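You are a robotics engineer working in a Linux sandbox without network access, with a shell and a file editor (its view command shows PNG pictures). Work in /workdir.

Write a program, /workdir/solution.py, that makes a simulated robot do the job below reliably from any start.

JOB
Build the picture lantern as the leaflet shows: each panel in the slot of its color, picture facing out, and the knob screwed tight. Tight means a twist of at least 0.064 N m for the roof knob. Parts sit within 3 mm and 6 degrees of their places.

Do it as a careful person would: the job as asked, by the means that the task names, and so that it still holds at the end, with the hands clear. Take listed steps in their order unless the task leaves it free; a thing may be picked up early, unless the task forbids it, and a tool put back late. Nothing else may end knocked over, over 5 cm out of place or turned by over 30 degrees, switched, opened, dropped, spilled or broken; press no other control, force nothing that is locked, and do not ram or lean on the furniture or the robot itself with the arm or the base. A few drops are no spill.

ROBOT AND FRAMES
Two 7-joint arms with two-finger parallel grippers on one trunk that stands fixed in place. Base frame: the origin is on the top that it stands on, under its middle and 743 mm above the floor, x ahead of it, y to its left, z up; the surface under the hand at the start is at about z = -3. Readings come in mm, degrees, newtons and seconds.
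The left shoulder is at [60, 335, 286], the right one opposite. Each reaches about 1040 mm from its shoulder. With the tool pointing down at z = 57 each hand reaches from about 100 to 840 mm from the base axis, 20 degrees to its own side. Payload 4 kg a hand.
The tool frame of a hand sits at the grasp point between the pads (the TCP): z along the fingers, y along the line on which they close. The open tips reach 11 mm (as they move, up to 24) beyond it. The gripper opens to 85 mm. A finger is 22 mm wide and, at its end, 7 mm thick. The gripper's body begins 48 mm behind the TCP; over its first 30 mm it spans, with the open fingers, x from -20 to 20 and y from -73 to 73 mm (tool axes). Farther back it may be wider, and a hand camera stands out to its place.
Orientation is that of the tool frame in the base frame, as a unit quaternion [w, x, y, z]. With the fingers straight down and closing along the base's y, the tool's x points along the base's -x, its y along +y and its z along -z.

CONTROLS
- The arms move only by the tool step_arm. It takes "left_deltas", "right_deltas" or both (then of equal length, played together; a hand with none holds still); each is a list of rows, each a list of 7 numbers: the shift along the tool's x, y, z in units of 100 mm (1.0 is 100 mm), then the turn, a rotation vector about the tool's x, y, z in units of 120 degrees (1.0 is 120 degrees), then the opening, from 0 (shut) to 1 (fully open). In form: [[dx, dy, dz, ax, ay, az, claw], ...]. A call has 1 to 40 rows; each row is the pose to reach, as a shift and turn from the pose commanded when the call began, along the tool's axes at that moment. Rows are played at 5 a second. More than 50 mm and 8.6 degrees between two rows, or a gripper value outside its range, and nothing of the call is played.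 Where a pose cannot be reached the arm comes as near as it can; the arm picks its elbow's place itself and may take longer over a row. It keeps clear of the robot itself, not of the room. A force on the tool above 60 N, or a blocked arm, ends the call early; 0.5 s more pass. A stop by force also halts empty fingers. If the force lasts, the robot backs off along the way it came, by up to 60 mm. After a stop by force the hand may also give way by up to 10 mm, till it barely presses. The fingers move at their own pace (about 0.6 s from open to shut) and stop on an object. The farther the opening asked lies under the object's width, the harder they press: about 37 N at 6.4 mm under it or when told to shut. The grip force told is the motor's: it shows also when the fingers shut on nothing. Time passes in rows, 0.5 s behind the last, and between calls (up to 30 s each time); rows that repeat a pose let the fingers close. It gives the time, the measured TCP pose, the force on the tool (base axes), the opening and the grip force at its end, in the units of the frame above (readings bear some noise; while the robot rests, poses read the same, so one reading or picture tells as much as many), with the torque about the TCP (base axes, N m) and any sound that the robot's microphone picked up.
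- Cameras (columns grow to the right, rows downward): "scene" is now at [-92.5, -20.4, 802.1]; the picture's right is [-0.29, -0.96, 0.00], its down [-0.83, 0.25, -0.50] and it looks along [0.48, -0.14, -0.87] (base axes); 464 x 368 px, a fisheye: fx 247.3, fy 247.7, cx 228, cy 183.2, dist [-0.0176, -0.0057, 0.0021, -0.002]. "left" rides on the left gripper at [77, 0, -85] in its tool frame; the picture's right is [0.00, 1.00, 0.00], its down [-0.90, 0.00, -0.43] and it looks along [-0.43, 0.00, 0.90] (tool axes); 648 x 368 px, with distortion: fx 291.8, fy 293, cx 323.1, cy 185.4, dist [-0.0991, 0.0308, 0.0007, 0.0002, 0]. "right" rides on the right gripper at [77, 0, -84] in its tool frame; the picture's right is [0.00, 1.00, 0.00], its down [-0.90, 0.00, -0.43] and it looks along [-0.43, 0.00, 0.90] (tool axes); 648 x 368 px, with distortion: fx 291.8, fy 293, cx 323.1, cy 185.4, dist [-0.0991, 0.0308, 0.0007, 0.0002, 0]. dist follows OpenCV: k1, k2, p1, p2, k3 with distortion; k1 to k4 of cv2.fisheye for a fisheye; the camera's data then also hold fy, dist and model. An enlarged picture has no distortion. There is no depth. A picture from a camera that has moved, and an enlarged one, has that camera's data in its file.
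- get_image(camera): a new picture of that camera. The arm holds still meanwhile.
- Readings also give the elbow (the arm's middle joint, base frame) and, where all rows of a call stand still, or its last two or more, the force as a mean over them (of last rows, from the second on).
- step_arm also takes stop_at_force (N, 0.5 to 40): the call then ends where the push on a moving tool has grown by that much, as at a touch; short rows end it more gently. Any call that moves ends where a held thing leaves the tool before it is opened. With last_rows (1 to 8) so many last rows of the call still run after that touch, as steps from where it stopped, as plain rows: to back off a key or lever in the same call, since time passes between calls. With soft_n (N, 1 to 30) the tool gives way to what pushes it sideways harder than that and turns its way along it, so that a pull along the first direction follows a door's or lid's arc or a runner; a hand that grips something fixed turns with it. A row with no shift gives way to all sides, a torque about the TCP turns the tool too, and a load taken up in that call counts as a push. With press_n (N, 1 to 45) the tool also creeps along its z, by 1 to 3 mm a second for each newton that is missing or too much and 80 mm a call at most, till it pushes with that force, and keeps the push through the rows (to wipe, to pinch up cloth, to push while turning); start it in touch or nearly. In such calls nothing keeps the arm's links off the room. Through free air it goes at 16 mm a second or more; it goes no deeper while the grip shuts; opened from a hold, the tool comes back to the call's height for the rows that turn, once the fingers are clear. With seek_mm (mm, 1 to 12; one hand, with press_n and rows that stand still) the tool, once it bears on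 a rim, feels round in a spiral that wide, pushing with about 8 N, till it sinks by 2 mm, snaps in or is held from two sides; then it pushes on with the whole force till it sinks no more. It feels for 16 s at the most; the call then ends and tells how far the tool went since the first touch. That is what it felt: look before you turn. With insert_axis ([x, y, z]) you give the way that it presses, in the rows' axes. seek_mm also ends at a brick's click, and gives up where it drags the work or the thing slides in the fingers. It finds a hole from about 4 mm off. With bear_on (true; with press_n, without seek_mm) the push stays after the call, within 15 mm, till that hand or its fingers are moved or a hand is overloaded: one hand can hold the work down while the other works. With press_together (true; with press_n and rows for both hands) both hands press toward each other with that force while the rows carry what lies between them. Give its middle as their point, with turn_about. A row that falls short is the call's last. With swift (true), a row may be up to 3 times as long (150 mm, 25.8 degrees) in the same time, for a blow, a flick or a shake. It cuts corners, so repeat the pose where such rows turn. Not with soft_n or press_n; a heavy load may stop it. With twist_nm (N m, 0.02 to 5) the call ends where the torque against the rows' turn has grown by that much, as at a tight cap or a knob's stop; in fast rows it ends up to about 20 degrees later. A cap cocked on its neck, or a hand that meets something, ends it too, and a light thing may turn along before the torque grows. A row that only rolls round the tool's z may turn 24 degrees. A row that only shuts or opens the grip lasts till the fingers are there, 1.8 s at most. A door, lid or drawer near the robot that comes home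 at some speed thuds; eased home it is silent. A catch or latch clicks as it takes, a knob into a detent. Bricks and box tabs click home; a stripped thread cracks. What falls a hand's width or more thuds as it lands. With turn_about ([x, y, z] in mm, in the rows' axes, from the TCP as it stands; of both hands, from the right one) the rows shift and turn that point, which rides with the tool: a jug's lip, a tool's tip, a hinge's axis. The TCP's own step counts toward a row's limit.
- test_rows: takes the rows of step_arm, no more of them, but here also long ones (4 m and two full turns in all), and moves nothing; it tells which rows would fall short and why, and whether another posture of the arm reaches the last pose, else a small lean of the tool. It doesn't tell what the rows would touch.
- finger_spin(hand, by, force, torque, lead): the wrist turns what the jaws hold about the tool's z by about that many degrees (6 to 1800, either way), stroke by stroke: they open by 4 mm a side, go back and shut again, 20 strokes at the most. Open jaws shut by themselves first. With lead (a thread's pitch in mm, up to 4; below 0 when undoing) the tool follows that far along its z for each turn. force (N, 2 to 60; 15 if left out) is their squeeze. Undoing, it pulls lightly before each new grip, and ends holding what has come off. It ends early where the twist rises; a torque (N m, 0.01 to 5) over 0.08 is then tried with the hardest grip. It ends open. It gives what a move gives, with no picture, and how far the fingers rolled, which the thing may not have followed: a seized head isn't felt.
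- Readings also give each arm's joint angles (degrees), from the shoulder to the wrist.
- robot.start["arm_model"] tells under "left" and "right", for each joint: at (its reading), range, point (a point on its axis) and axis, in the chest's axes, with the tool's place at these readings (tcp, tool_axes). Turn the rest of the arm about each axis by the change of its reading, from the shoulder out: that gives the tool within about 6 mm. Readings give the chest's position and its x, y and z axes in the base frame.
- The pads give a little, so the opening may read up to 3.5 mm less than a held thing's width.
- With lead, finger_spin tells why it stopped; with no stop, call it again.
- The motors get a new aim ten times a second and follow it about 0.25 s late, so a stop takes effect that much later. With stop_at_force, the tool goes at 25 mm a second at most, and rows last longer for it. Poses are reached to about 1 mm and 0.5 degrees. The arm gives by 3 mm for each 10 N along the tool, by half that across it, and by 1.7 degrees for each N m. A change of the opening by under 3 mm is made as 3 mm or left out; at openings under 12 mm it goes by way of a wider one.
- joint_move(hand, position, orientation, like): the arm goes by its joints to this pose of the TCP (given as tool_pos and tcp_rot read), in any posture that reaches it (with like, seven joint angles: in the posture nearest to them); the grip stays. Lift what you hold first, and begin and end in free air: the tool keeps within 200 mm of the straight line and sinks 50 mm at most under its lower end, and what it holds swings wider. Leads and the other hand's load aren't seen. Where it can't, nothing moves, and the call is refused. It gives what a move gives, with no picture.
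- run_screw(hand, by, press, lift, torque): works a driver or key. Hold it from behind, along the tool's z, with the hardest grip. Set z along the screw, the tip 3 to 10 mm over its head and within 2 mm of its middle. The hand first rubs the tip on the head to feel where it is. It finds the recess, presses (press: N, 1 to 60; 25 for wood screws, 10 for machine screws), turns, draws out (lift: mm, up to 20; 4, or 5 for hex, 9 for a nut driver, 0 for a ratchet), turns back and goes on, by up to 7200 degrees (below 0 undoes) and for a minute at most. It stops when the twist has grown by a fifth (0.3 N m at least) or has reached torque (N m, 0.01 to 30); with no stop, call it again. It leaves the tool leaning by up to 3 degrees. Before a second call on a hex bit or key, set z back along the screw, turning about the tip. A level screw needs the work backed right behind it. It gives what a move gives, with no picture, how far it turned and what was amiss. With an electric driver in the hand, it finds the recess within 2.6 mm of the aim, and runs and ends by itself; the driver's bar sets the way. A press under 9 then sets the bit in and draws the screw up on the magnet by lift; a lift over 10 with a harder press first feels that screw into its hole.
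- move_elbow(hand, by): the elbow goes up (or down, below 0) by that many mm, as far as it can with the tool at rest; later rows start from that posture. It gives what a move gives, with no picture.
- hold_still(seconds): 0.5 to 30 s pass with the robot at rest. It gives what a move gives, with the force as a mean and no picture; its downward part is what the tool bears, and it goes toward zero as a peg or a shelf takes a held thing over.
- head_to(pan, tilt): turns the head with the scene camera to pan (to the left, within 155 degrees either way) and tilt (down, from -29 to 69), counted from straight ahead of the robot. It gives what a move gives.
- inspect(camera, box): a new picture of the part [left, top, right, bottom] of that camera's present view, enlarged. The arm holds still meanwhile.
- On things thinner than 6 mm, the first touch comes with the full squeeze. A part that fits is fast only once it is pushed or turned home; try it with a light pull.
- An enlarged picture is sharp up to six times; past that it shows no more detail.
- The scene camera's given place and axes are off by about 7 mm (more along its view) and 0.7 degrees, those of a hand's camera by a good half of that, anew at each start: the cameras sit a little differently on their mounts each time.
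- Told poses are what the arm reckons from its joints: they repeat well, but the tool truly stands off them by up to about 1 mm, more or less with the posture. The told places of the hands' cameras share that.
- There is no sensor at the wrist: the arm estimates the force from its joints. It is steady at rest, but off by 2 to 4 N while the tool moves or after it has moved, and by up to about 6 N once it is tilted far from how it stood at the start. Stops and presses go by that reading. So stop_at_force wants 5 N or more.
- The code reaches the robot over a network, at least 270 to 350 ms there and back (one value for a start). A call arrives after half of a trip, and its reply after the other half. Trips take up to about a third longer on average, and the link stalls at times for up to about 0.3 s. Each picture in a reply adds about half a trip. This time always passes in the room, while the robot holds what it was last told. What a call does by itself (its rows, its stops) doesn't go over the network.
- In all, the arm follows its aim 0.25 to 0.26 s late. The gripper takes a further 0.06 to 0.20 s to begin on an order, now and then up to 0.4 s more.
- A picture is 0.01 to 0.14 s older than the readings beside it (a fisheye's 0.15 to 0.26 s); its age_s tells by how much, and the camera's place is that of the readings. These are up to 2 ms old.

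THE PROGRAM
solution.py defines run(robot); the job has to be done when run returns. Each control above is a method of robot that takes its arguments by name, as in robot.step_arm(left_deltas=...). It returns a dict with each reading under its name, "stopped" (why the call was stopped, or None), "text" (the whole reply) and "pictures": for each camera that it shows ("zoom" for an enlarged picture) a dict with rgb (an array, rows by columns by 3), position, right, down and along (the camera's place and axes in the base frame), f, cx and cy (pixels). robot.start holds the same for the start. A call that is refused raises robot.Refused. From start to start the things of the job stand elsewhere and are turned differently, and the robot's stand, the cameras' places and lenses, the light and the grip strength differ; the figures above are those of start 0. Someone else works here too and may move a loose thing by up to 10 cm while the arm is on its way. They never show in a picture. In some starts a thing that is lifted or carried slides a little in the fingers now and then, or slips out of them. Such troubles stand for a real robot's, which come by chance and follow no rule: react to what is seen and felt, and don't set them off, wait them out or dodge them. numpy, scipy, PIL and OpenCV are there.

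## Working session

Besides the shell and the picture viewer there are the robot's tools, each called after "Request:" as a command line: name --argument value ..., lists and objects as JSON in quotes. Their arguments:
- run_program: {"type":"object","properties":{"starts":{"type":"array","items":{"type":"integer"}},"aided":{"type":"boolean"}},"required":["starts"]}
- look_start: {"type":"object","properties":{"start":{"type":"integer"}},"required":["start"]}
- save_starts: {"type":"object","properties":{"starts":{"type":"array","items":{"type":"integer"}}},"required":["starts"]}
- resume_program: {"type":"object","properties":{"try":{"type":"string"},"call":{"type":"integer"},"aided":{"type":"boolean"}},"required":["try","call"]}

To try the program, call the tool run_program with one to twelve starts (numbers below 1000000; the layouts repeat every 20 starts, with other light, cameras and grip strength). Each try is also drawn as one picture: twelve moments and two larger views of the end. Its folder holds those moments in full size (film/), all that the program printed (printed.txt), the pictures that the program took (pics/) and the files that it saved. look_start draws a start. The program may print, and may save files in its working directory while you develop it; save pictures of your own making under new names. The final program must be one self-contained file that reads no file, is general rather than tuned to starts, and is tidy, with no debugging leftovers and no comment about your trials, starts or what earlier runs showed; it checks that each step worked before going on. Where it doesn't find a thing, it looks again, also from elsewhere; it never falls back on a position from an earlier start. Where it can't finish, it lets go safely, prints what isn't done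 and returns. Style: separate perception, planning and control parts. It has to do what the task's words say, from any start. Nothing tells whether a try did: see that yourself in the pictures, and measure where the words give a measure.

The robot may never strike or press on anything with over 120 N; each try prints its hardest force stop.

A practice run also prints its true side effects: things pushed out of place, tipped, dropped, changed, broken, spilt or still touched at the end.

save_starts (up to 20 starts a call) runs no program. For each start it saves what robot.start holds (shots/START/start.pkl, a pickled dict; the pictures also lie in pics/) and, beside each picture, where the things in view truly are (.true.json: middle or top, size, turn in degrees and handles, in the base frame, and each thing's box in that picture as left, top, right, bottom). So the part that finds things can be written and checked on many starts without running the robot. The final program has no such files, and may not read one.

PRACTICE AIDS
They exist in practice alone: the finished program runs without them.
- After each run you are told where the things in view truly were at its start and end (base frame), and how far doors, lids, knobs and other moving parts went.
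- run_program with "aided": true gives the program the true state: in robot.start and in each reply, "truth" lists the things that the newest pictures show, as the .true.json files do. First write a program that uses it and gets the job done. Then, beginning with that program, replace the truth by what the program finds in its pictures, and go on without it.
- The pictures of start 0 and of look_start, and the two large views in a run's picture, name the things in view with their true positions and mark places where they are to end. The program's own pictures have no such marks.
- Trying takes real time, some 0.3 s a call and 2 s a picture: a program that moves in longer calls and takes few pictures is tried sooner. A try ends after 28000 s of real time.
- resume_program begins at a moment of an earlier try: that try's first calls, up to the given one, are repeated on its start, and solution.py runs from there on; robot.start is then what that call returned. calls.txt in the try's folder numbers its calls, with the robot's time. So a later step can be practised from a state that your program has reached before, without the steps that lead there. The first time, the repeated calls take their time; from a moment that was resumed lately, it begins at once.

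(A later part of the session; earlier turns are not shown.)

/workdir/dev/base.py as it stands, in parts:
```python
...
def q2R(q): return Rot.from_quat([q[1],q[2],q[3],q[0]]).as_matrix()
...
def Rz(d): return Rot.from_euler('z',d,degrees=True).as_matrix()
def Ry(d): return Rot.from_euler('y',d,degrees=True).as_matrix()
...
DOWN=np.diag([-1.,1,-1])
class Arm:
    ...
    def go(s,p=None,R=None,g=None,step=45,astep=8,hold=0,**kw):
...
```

Request:
run_program --starts '[0]' --aided true

```text
start 0: the program ran to its end; ended at 31 s after 18 calls; force stops 0; side effects: none; picture: runs/002_start0/film.png
truly, at the start (base frame, mm): tulip panel middle [405.0, -151.0, 45.0], turned -91.0 degrees; sun panel middle [411.0, 164.0, 45.0], turned -91.0 degrees; leaf panel middle [409.0, 59.0, 45.0], turned -91.0 degrees; snowflake panel middle [403.0, -256.0, 45.0], turned -91.0 degrees; battery tea light middle [305.0, 162.0, 24.0], turned -108.0 degrees; lantern roof middle [206.0, -219.0, 30.0], turned -164.0 degrees; roof knob middle [311.0, -136.0, 17.0], turned -159.0 degrees; lantern leaflet middle [624.0, -12.0, 130.0], turned -95.0 degrees; folded yellow t-shirt middle [477.0, -489.0, 36.0], turned -90.0 degrees; lantern board middle [339.0, -45.0, 7.0], turned -91.0 degrees; lantern base middle [289.0, -44.0, 14.0], turned -91.0 degrees; folded yellow t-shirt middle [488.0, -497.0, 15.0], turned -92.0 degrees; yellow t-shirt middle [476.0, 390.0, 31.0], its own corners (two of the hem, then the upper outer ends) [[481.0, 324.0, -1.0], [477.0, 373.0, -1.0], [576.0, 422.0, -2.0], [402.0, 337.0, -2.0]], the middle of its top edge [490.0, 468.0, -1.0], 19% lying open; shirts board middle [476.0, -492.0, 1.0], turned -91.0 degrees
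truly, at the end (base frame, mm): tulip panel middle [405.0, -151.0, 45.0], turned -91.0 degrees; sun panel middle [411.0, 164.0, 45.0], turned -91.0 degrees; leaf panel middle [409.0, 59.0, 45.0], turned -91.0 degrees; snowflake panel middle [403.0, -256.0, 45.0], turned -91.0 degrees; battery tea light middle [305.0, 162.0, 24.0], turned -108.0 degrees; lantern roof middle [206.0, -219.0, 30.0], turned -164.0 degrees; roof knob middle [311.0, -136.0, 17.0], turned -159.0 degrees; lantern base middle [289.0, -44.0, 14.0], turned -91.0 degrees; lantern board middle [339.0, -45.0, 7.0], turned -91.0 degrees; lantern leaflet middle [624.0, -12.0, 130.0], turned -95.0 degrees; folded yellow t-shirt middle [477.0, -489.0, 36.0], turned -90.0 degrees; yellow t-shirt middle [476.0, 390.0, 31.0], its own corners (two of the hem, then the upper outer ends) [[481.0, 324.0, -1.0], [477.0, 373.0, -1.0], [576.0, 422.0, -2.0], [402.0, 337.0, -2.0]], the middle of its top edge [490.0, 468.0, -1.0], 19% lying open; folded yellow t-shirt middle [488.0, -497.0, 15.0], turned -92.0 degrees; shirts board middle [476.0, -492.0, 1.0], turned -91.0 degrees
t_force: [-1.1, 0.8, -0.1]
left_moment: [0.06, -0.29, -0.09]
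left_gripper_width: 85.3
left_grip_force: 0.1
left_joint angles: [-93.2, 17.9, -94.9, 101.3, 18.2, 80.7, 175.3]
left_elbow: [41.0, 452.1, 688.1]
right_tool_pos: [349.9, -420.3, 330.0]
right_tcp_rot: [0.0, 0.0, 1.0, 0.0]
right_force: [-1.5, 1.7, 0.3]
right_moment: [-0.31, -0.27, 0.22]
right_gripper_width: 85.3
right_grip_force: 0.0
right_joint angles: [-93.0, 18.5, -95.2, 101.3, 18.6, 80.9, 174.5]
right_elbow: [41.0, -457.0, 687.0]
chest position: [-0.0, -0.1, 285.9]
chest axes: [[1.0, 0.0, 0.0], [0.0, 1.0, 0.0], [0.0, 0.0, 1.0]]
head pan, tilt: [0.1, 50.0]
dict_keys([])
3.10 times; it has an f, cx and cy of its own
{'position': array([-7.780e+01,  1.000e-01,  8.156e+02]), 'right': array([ 0.0012, -1.    ,  0.    ]), 'down': array([-0.7661, -0.0009, -0.6428]), 'along': array([ 0.6428,  0.0008, -0.7661]), 'f': 767.3, 'cx': 224.8, 'cy': 326.4, 'age_s': 0.171}
right go [400. -12. 260.] -> [400.3 -12.8 260.4] rot err [ 0.03 -0.02  0.11] F [-0.7, -0.5, -0.8] w 85.3 gf 0.1 J [-82.1, -21.0, -124.9, 106.8, 7.3, 40.2, 127.2] None t 11.6
taken
right go [400. -12. 260.] -> [399.8 -12.1 259. ] rot err [0.23 0.   0.11] F [-1.8, -0.6, 2.2] w 85.3 gf 0.1 J [-114.0, -27.9, -139.7, 84.5, -18.1, 74.4, 155.8] None t 14.5
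right go [289. -44. 140.] -> [288.4 -44.5 139.6] rot err [ 0.23 -0.11  0.11] F [0.2, 0.4, -0.2] w 85.3 gf 0.0 J [-104.5, -24.7, -143.0, 115.0, -20.0, 46.6, 152.8] None t 16.3
right go [ 206. -219.  160.] -> [ 206.1 -218.1  160.2] rot err [ 0.    0.   -0.11] F [-1.6, 1.4, 0.6] w 85.3 gf 0.1 J [-95.4, 3.0, -128.8, 140.8, 3.6, 41.1, 144.0] None t 19.3
right go [ 311. -136.  110.] -> [ 310.8 -136.   110.2] rot err [0. 0. 0.] F [-2.8, 1.0, -0.6] w 85.3 gf 0.1 J [-117.3, -23.5, -142.3, 125.8, -23.6, 37.6, 171.7] None t 22.1
right go [ 330. -200.  130.] -> [ 329.2 -200.3  130.6] rot err [-0.23  0.3   0.04] F [-2.4, 1.9, 0.1] w 85.3 gf 0.0 J [-106.7, -12.6, -131.8, 142.9, -3.7, 10.9, 156.3] None t 24.1
right go [ 350. -420.  330.] -> [ 349.4 -420.7  330.7] rot err [-0.46 -0.11  0.11] F [-0.6, 1.8, -1.0] w 85.3 gf 0.0 J [-90.7, 24.5, -99.8, 101.2, 23.8, 83.6, 167.1] None t 26.3
left go [305. 162. 130.] -> [304.3 161.6 129.8] rot err [0.   0.   0.34] F [-0.8, 0.7, -0.4] w 85.3 gf 0.1 J [-11.3, 27.5, -60.4, 127.0, 35.1, 44.3, 107.5] None t 28.9
left go [330. 110. 130.] -> [330.  109.9 130.1] rot err [-0.27 -0.04 -0.19] F [0.4, 1.4, -0.9] w 85.3 gf 0.0 J [24.5, 19.7, -35.5, 132.3, 57.5, 34.0, 72.9] None t 30.9
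```

```bash
cd /workdir; ls -R runs/002_start0 | head -80; cat runs/002_start0/calls.txt; head -c 7000 runs/002_start0/printed.txt | tail -c 4200
```

```text
runs/002_start0:
calls.txt
film
film.png
pics
printed.txt
solution.py

runs/002_start0/film:
00_0s.png
01_0s.png
02_6s.png
03_6s.png
04_12s.png
05_12s.png
06_19s.png
07_19s.png
08_26s.png
09_26s.png
10_31s.png
11_31s.png

runs/002_start0/pics:
000_left.json
000_left.png
000_right.json
000_right.png
000_scene.json
000_scene.png
005_zoom.json
005_zoom.png
008_right.json
008_right.png
011_zoom.json
011_zoom.png
014_zoom.json
014_zoom.png
016_zoom.json
016_zoom.png
021_zoom.json
021_zoom.png
1 3.7 s step_arm
2 6.1 s step_arm
3 7.5 s head_to
4 7.8 s inspect
5 11.6 s step_arm
6 11.9 s get_image
7 14.5 s step_arm
8 16.3 s step_arm
9 16.6 s inspect
10 19.3 s step_arm
11 19.6 s inspect
12 22.1 s step_arm
13 22.4 s inspect
14 24.1 s step_arm
15 26.3 s step_arm
16 28.9 s step_arm
17 29.2 s inspect
18 30.9 s step_arm
p_z': [-3.0, 5.0]}]
left go [350. 420. 330.] -> [350.  419.9 330.4] rot err [0.   0.   0.11] F [-1.4, 0.9, -0.9] w 85.3 gf 0.1 J [-93.4, 18.0, -95.1, 101.3, 18.2, 80.7, 175.3] None t 3.7
time_s: 3.7
left_tool_pos: [350.0, 419.9, 330.4]
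left_tcp_rot: [0.001, 0.003, 1.0, 0.0]
left_force: [-1.4, 0.9, -0.9]
left_moment: [0.0, -0.41, -0.02]
left_gripper_width: 85.3
left_grip_force: 0.1
left_joint angles: [-93.4, 18.0, -95.1, 101.3, 18.2, 80.7, 175.3]
left_elbow: [40.0, 453.1, 687.9]
right_tool_pos: [497.0, -219.8, 290.9]
right_tcp_rot: [0.0, 0.0, 1.0, 0.0]
right_force: [-1.0, 0.1, 0.3]
right_moment: [0.0, -0.15, 0.09]
right_gripper_width: 85.3
right_grip_force: 0.0
right_joint angles: [-17.5, 28.2, -50.2, 83.1, 21.7, 78.8, 146.5]
right_elbow: [243.0, -396.0, 659.1]
left joints allow a turn about the tool's z of: [50.0, -360.0]
chest position: [-0.0, -0.1, 285.9]
chest axes: [[1.0, 0.0001, 0.0], [-0.0001, 1.0, 0.0], [0.0, 0.0, 1.0]]
head pan, tilt: [-16.8, 60.2]
dict_keys(['stopped', 'text', 'time_s', 'left_tool_pos', 'left_tcp_rot', 'left_force', 'left_moment', 'left_gripper_width', 'left_grip_force', 'left_joint angles', 'left_elbow', 'right_tool_pos', 'right_tcp_rot', 'right_force', 'right_moment', 'right_gripper_width', 'right_grip_force', 'right_joint angles', 'right_elbow', "left joints allow a turn about the tool's z of", 'chest position', 'chest axes', 'head pan, tilt', 'truth', 'pictures']) dict_keys([])
right go [ 350. -420.  330.] -> [ 349.7 -420.5  330.1] rot err [-0.11 -0.23  0.  ] F [-1.1, 1.9, 0.2] w 85.3 gf 0.1 J [-93.5, 18.6, -95.7, 101.4, 18.7, 80.8, 174.5] None t 6.1
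time_s: 7.5
left_tool_pos: [350.1, 419.8, 330.2]
left_tcp_rot: [0.001, 0.002, 1.0, 0.001]
left_force: [-1.1, 0.8, -0.1]
left_moment: [0.06, -0.29, -0.09]
left_gripper_width: 85.3
left_grip_force: 0.1
left_joint angles: [-93.2, 17.9, -94.9, 101.3, 18.2, 80.7, 175.3]
left_elbow: [41.0, 452.1, 688.1]
right_tool_pos: [349.9, -420.3, 330.0]
right_tcp_rot: [0.0, 0.0, 1.0, 0.0]
right_force: [-1.5, 1.7, 0.3]
right_moment: [-0.31, -0.27, 0.22]
right_gripper_width: 85.3
right_grip_force: 0.0
right_joint angles: [-93.0, 18.5, -95.2, 101.3, 18.6, 80.9, 174.5]
right_elbow: [41.0, -457.0, 687.0]
chest position: [-0.0, -0.1, 285.9]
chest axes: [[1.0, 0.0, 0.0], [0.0, 1.0, 0.0], [0.0, 0.0, 1.0]]
head pan, tilt: [0.1, 50.0]
dict_keys([])
3.10 times; it has an f, cx and cy of its own
{'position': array([-7.780e+01,  1.000e-01,  8.156e+02]), 'right': array([ 0.0012, -1.    ,  0.    ]), 'down': array([-0.7661, -0.0009, -0.6428]), 'along': array([ 0.6428,  0.0008, -0.7661]), 'f': 767.3, 'cx': 224.8, 'cy': 326.4, 'age_s': 0.171}
right go [400. -12. 260.] -> [400.3 -12.8 260.4] rot err [ 0.03 -0.02  0.11] F [-0.7, -0.5, -0.8] w 85.3 gf 0.1 J [-82.1, -21.0, -124.9, 106.8, 7.3, 40.2, 127.2] None t 11.6
taken
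right go [400. -12. 260.] -> [399.8 -12.1 259. ] rot err [0.23 0.   0.11] F [-1.8, -0.6, 2.2] w 85.3 gf 0.1 J [-114.0, -27.9, -139.7, 84.5, -18.1, 74.4, 155.8] None t 14.5
right go [289. -44. 140.] -> [288.4 -44.5 139.6] rot err [ 0.23 -0.11  0.11] F [0.2, 0.4, -0.2] w 85.3 gf 0.0 J [-104.5, -24.7, -143.0, 115.0, -20.0, 46.6, 152.8] None t 16.3
right go [ 206. -219.  160.] -> [ 206.1 -218.1  160.2] rot err [ 0.    0.   -0.11] F [-1.6, 1.4, 0.6] w 85.3 gf 0.1 J [-95.4, 3.0, -128.8, 140.8, 3.6, 41.1, 144.0] None t 19.3
right go [ 311. -136.  110.] -> [ 310.8 -136.   110.2] rot err [0. 0. 0.] F [-2.8, 1.0, -0.6] w 85.3 gf 0.1 J [-117.3, -23.5, -142.3, 125.8, -23.6, 37.6, 171.7] None t 22.1
right go [ 330. -200.  130.] -> [ 329.2 -200.3  130.6] rot err [-0.23  0.3   0.04] F [-2.4, 1.9, 0.1] w 85.3 gf 0.0 J [-106.7, -12.6, -131.8, 142.9, -3.7, 10.9, 156.3] None t 24.1
right go [ 350. -420.  330.] -> [ 349.4 -420.7  330.7] rot err [-0.46 -0.11  0.11] F [-0.6, 1.8, -1.0] w 85.3 gf 0.0 J [-90.7, 24.5, -99.8, 101.2, 23.8, 83.6, 167.1] None t 26.3
left go [305. 162. 130.] -> [304.3 161.6 129.8] rot err [0.   0.   0.34] F [-0.8, 0.7, -0.4] w 85.3 gf 0.1 J [-11.3, 27.5, -60.4, 127.0, 35.1, 44.3, 107.5] None t 28.9
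left go [330. 110. 130.] -> [330.  109.9 130.1] rot err [-0.27 -0.04 -0.19] F [0.4, 1.4, -0.9] w 85.3 gf 0.0 J [24.5, 19.7, -35.5, 132.3, 57.5, 34.0, 72.9] None t 30.9
```

View /workdir/runs/002_start0/film.png

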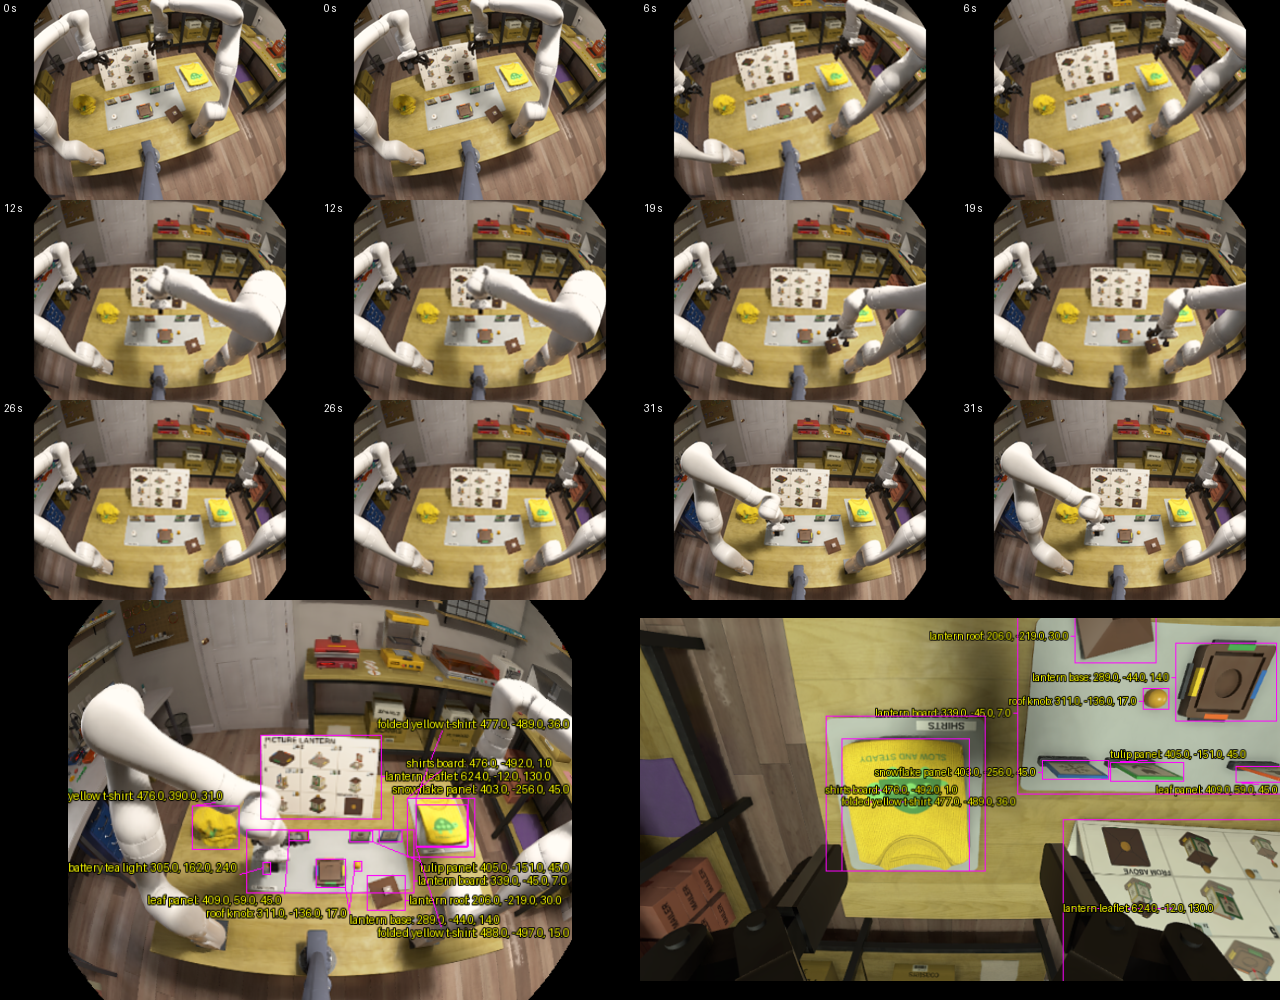

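```bash
cd /workdir; cat > dev/mont.py <<'EOF'
import sys,cv2,numpy as np,os
def mont(files,out,cols=2,scale=1.0):
    ims=[cv2.imread(f) for f in files]
    ims=[cv2.resize(i,None,fx=scale,fy=scale,interpolation=cv2.INTER_CUBIC if scale>=1 else cv2.INTER_AREA) for i in ims]
    H=max(i.shape[0] for i in ims); W=max(i.shape[1] for i in ims)
    rows=(len(ims)+cols-1)//cols
    M=np.zeros((rows*H,cols*W,3),np.uint8)
    for k,(i,f) in enumerate(zip(ims,files)):
        cv2.putText(i,os.path.basename(f),(3,14),0,0.45,(0,0,255),1)
        M[k//cols*H:k//cols*H+i.shape[0],k%cols*W:k%cols*W+i.shape[1]]=i
    cv2.imwrite(out,M); print(M.shape)
if __name__=='__main__':
    mont(sys.argv[3:],'/workdir/dev/v.png',int(sys.argv[1]),float(sys.argv[2]))
EOF
cd runs/002_start0/pics; python3 /workdir/dev/mont.py 2 1.2 005*png 008*png 01*png 021*png; cat 011_zoom.json; python3 -c "
import cv2,glob
for f in sorted(glob.glob('*.png')): print(f,cv2.imread(f).shape)"
```

```text
(1671, 1556, 3)
{"position": [210.1, -44.9, 225.0], "right": [0.0011, 1.0, -0.0032], "down": [0.902, 0.0004, 0.4316], "along": [0.4316, -0.0033, -0.902], "f": 658.3, "cx": 319.4, "cy": 338.9, "age_s": 0.032}000_left.png (368, 648, 3)
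000_right.png (368, 648, 3)
000_scene.png (368, 464, 3)
005_zoom.png (464, 464, 3)
008_right.png (368, 648, 3)
011_zoom.png (372, 648, 3)
014_zoom.png (372, 648, 3)
016_zoom.png (372, 648, 3)
021_zoom.png (372, 648, 3)
```

View /workdir/dev/v.png

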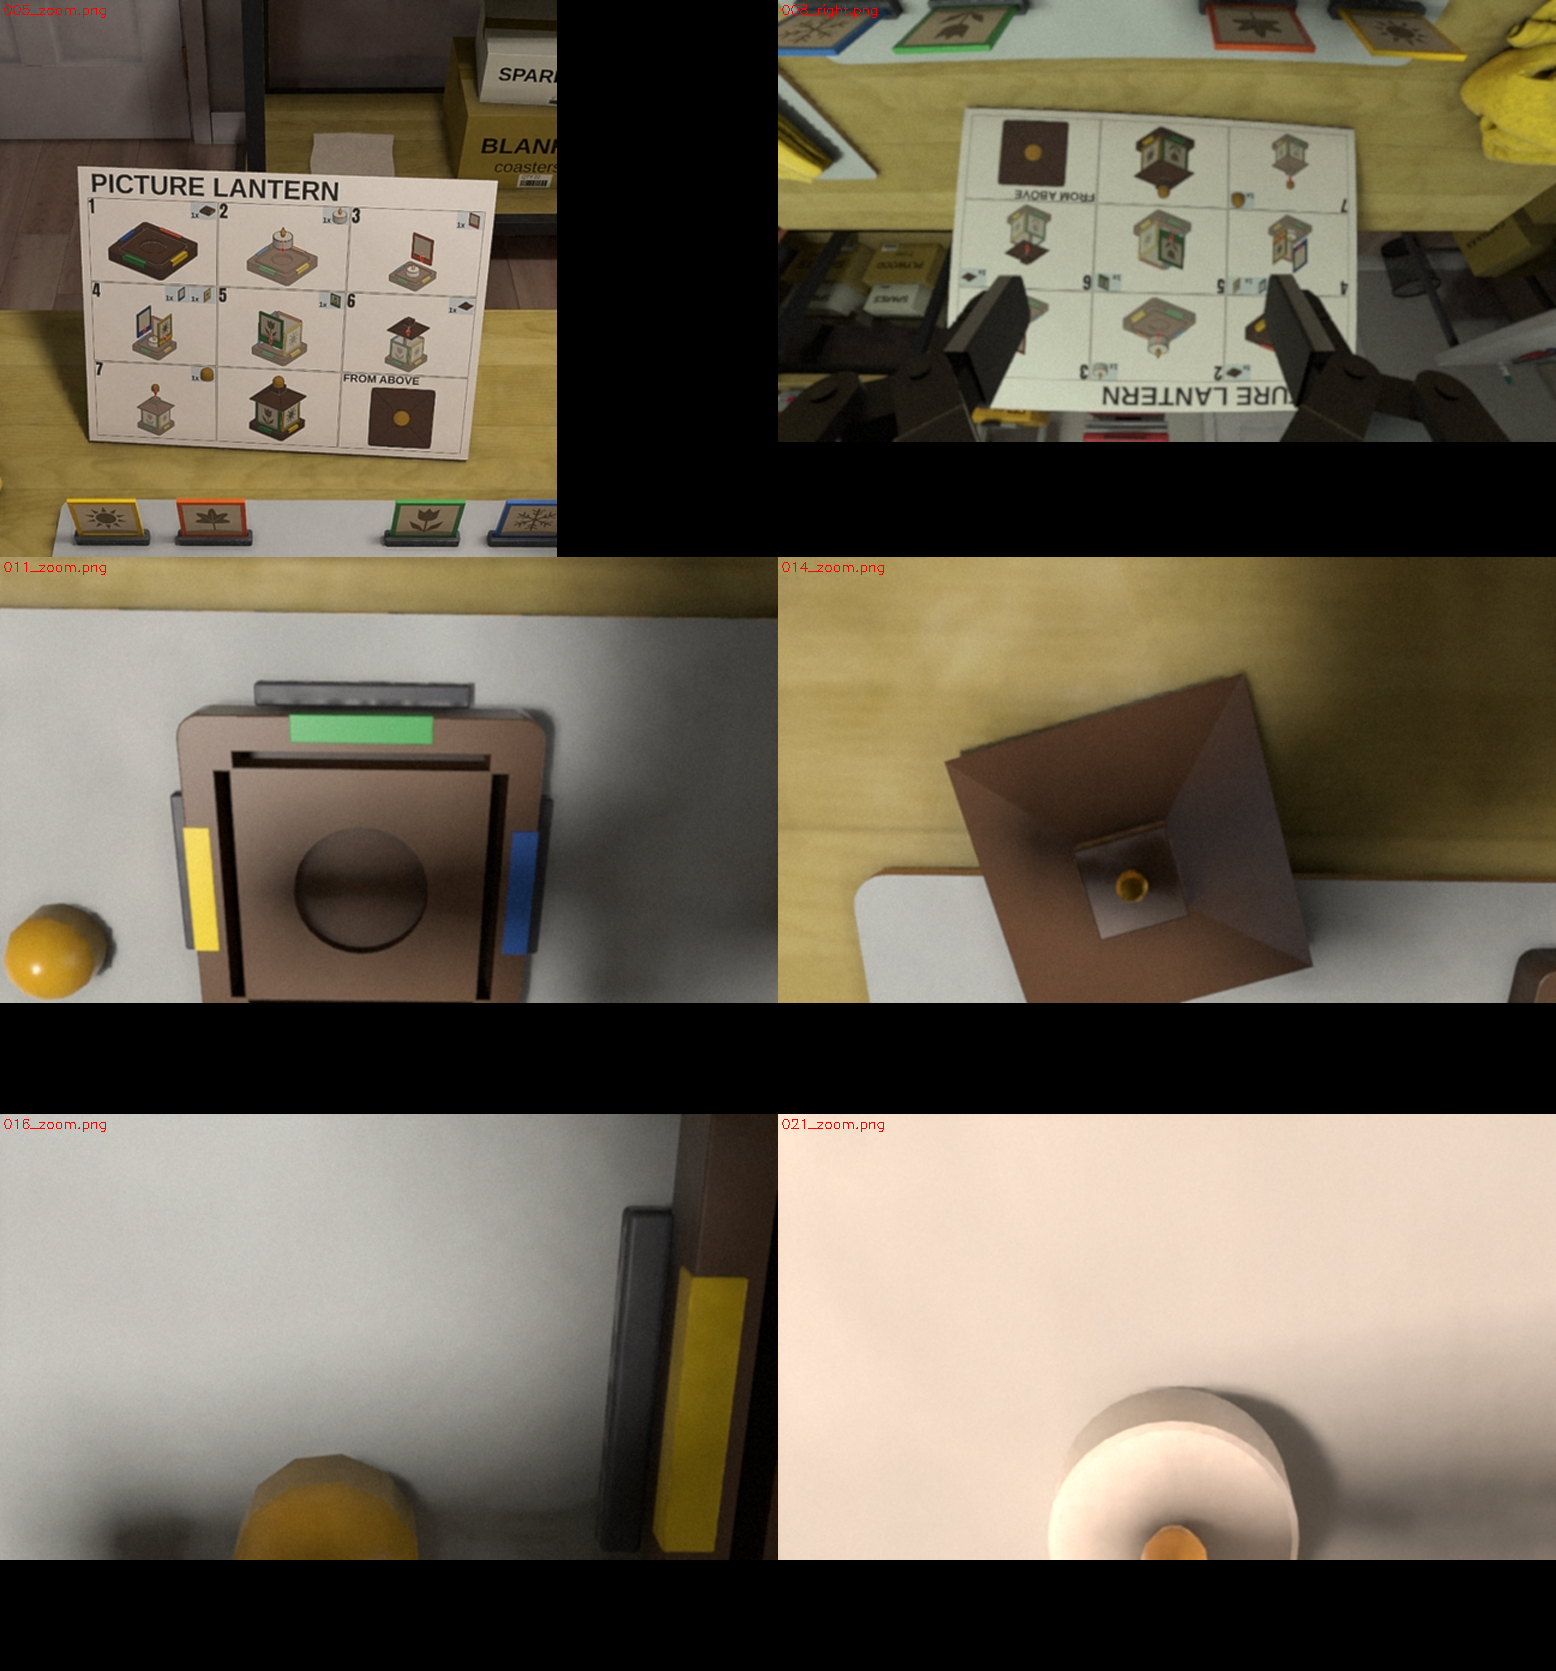

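```bash
cd /workdir; cat >> dev/base.py <<'EOF'
CAMP=np.array([77,0,-84.5]); CAMR=np.array([[0,1,0],[-0.902,0,-0.4316],[-0.4316,0,0.902]])
def zoom(robot,a,P,half):
    o=a.last; p=np.array(o[a.h+'_tool_pos']); R=q2R(o[a.h+'_tcp_rot'])
    c=CAMR@(R.T@(np.array(P)-p)-CAMP); k=robot.start['pictures'][a.h] if a.h in robot.start['pictures'] else dict(f=291.8,cx=323,cy=185)
    x,y=c[:2]/c[2]; r2=x*x+y*y; d=1-0.1*r2+0.03*r2*r2
    u=k['cx']+k['f']*x*d; v=k['cy']+k['f']*y*d; h=max(31,half*k['f']/c[2]); w=h*648/372
    box=[int(max(0,u-w)),int(max(0,v-h)),int(min(648,u+w)),int(min(368,v+h))]
    o=robot.inspect(camera=a.h,box=box); print('zoom',box,o['text']); return o
def lookat(a,P,az,el,dist,**kw):
    """camera looks at P from direction az (where the camera stands), elevation el"""
    R=Rz(az+180)@DOWN@Ry(-(90-25.57-el))
    along=R@CAMR[2]; cp=np.array(P)-along*dist
    return a.go(cp-R@CAMP,R,**kw)
EOF
cat dev/base.py > solution.py; cat >> solution.py <<'EOF'
def run(robot):
    L=Arm(robot,'left'); R=Arm(robot,'right')
    L.go([350,420,330])
    R.go([400,-12,230],DOWN@Ry(-30))
    for y in (130,-12,-150):
        zoom(robot,R,[560,y,45],60)
    R.go([400,-12,290],DOWN@Ry(-35))
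    for y in (130,-12,-150):
        zoom(robot,R,[590,y,125],50)
    R.go([400,-12,350],DOWN@Ry(-35))
    for y in (130,-12,-150):
        zoom(robot,R,[620,y,200],50)
    R.go([350,-44,200],DOWN)
    lookat(R,[289,-44,23],180,90,200); zoom(robot,R,[289,-44,23],62)
    lookat(R,[289,-44,23],180,45,210); zoom(robot,R,[289,-44,23],50)
    lookat(R,[311,-136,17],180,40,220); zoom(robot,R,[311,-136,17],22)
    lookat(R,[405,-151,45],180,40,270); zoom(robot,R,[405,-151,45],50); zoom(robot,R,[405,-151,10],22)
    R.go([300,-250,200],Rz(-75)@DOWN)
    lookat(R,[405,-256,45],90,50,250); zoom(robot,R,[405,-256,45],60); zoom(robot,R,[405,-225,15],22)
    R.go([300,-250,200],Rz(-75)@DOWN)
    lookat(R,[206,-219,30],106,35,260); zoom(robot,R,[206,-219,35],50); zoom(robot,R,[203,-219,50],22)
EOF
```

```text
(no output)
```

Request:
run_program --starts '[0]' --aided true

```text
start 0: the program ran to its end; ended at 38 s after 31 calls; force stops 0; side effects: none; picture: runs/003_start0/film.png
truly, at the start (base frame, mm): tulip panel middle [405.0, -151.0, 45.0], turned -91.0 degrees; sun panel middle [411.0, 164.0, 45.0], turned -91.0 degrees; leaf panel middle [409.0, 59.0, 45.0], turned -91.0 degrees; snowflake panel middle [403.0, -256.0, 45.0], turned -91.0 degrees; battery tea light middle [305.0, 162.0, 24.0], turned -108.0 degrees; lantern roof middle [206.0, -219.0, 30.0], turned -164.0 degrees; roof knob middle [311.0, -136.0, 17.0], turned -159.0 degrees; lantern leaflet middle [624.0, -12.0, 130.0], turned -95.0 degrees; folded yellow t-shirt middle [477.0, -489.0, 36.0], turned -90.0 degrees; lantern board middle [339.0, -45.0, 7.0], turned -91.0 degrees; lantern base middle [289.0, -44.0, 14.0], turned -91.0 degrees; folded yellow t-shirt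 middle [488.0, -497.0, 15.0], turned -92.0 degrees; yellow t-shirt middle [476.0, 390.0, 31.0], its own corners (two of the hem, then the upper outer ends) [[481.0, 324.0, -1.0], [477.0, 373.0, -1.0], [576.0, 422.0, -2.0], [402.0, 337.0, -2.0]], the middle of its top edge [490.0, 468.0, -1.0], 19% lying open; shirts board middle [476.0, -492.0, 1.0], turned -91.0 degrees
truly, at the end (base frame, mm): tulip panel middle [405.0, -151.0, 45.0], turned -91.0 degrees; sun panel middle [411.0, 164.0, 45.0], turned -91.0 degrees; leaf panel middle [409.0, 59.0, 45.0], turned -91.0 degrees; snowflake panel middle [403.0, -256.0, 45.0], turned -91.0 degrees; battery tea light middle [305.0, 162.0, 24.0], turned -108.0 degrees; lantern roof middle [133.0, -183.0, 24.0], turned -161.0 degrees; roof knob middle [311.0, -136.0, 17.0], turned -159.0 degrees; lantern base middle [289.0, -44.0, 14.0], turned -91.0 degrees; lantern board middle [339.0, -45.0, 7.0], turned -91.0 degrees; yellow t-shirt middle [476.0, 390.0, 31.0], its own corners (two of the hem, then the upper outer ends) [[481.0, 324.0, -1.0], [477.0, 373.0, -1.0], [576.0, 422.0, -2.0], [402.0, 337.0, -2.0]], the middle of its top edge [490.0, 468.0, -1.0], 19% lying open
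[25.9, 11.8, -44.3, 99.4, 45.5, 65.2, 94.1] None t 12.1
zoom [363, 154, 499, 232] 4.55 times; it has an f, cx and cy of its own
zoom [254, 154, 390, 232] 4.73 times; it has an f, cx and cy of its own
zoom [148, 154, 284, 232] 4.55 times; it has an f, cx and cy of its own
right go [350. -44. 200.] -> [349.6 -43.3 200.4] rot err [ 0.11 -0.11  0.11] F [-2.1, -0.7, 0.0] w 85.3 gf 0.0 J [11.8, 27.4, -47.0, 101.9, 22.9, 60.7, 112.9] None t 16.0
right go [322.  -44.  113.5] -> [321.4 -44.1 113.4] rot err [-0.09 -0.03 -0.14] F [-0.4, -0.4, 2.1] w 85.3 gf 0.0 J [8.2, 48.8, -47.2, 94.7, 15.8, 67.1, 122.5] None t 17.6
zoom [165, 95, 480, 276] 1.98 times; it has an f, cx and cy of its own
right go [241.2 -44.  117.4] -> [241.3 -44.4 117.6] rot err [0.06 0.09 0.34] F [-2.1, -0.9, -0.9] w 85.3 gf 0.1 J [61.1, 20.6, -16.7, 130.3, 47.3, 34.6, 62.5] None t 20.2
zoom [202, 115, 444, 254] 2.62 times; it has an f, cx and cy of its own
right go [ 247.5 -136.   113.3] -> [ 248.7 -134.3  114.7] rot err [0.36 0.19 0.04] F [-2.0, -1.0, 0.3] w 85.3 gf 0.0 J [18.0, 47.2, -86.1, 145.0, 75.3, 76.4, 22.2] None t 24.9
zoom [267, 152, 375, 214] 5.97 times; it has an f, cx and cy of its own
right go [ 303.2 -151.   173.5] -> [ 302.9 -151.6  173.4] rot err [-0.2   0.3   0.16] F [-2.2, 1.7, 0.0] w 85.3 gf 0.1 J [-6.3, 47.4, -103.1, 138.2, 70.1, 82.7, 46.0] None t 26.7
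zoom [229, 132, 417, 240] 3.40 times; it has an f, cx and cy of its own
zoom [269, 128, 377, 190] 5.95 times; it has an f, cx and cy of its own
right go [ 300. -250.  200.] -> [ 299.8 -250.1  199.9] rot err [-0.34  0.12  0.21] F [-2.5, 0.7, 1.5] w 85.3 gf 0.1 J [-44.0, 49.9, -109.3, 126.5, 47.5, 79.4, 19.1] None t 30.5
right go [ 405.  -190.9  173.9] -> [ 404.6 -190.9  173.3] rot err [ 0.09 -0.11  0.07] F [-3.0, 1.8, 1.1] w 85.3 gf 0.1 J [-13.1, 49.5, -79.2, 104.8, 53.7, 86.7, 7.9] None t 31.9
zoom [201, 115, 446, 255] 2.58 times; it has an f, cx and cy of its own
zoom [269, 104, 377, 166] 5.93 times; it has an f, cx and cy of its own
right go [ 300. -250.  200.] -> [ 300.3 -250.1  199.6] rot err [-0.64 -0.08 -0.21] F [-0.3, 2.5, 0.4] w 85.3 gf 0.0 J [-44.4, 48.9, -108.9, 126.8, 47.4, 78.4, 20.0] None t 34.2
right go [ 177.2 -118.7  143.4] -> [ 176.8 -119.1  142.3] rot err [-0.12 -0.13 -0.2 ] F [-2.3, 0.3, -0.1] w 85.3 gf 0.1 J [36.2, 43.1, -63.8, 117.1, 39.5, 80.9, -17.5] None t 36.4
zoom [223, 133, 422, 247] 3.21 times; it has an f, cx and cy of its own
zoom [265, 173, 373, 235] 5.96 times; it has an f, cx and cy of its own
```

```bash
cd /workdir/runs/003_start0/pics; ls *zoom.png; python3 -c "
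import cv2,glob,numpy as np
fs=sorted(glob.glob('*zoom.png'))[:9]
ims=[cv2.imread(f)[::-1,::-1] for f in fs]
cv2.imwrite('/workdir/dev/v2.png',np.vstack([np.hstack(ims[i*3:i*3+3]) for i in (2,1,0)]))
"; python3 /workdir/dev/mont.py 3 1 $(ls *zoom.png | tail -n +10)
```

```text
004_zoom.png
005_zoom.png
006_zoom.png
008_zoom.png
009_zoom.png
010_zoom.png
013_zoom.png
014_zoom.png
015_zoom.png
019_zoom.png
021_zoom.png
024_zoom.png
026_zoom.png
027_zoom.png
031_zoom.png
032_zoom.png
036_zoom.png
037_zoom.png
(1116, 1944, 3)
```

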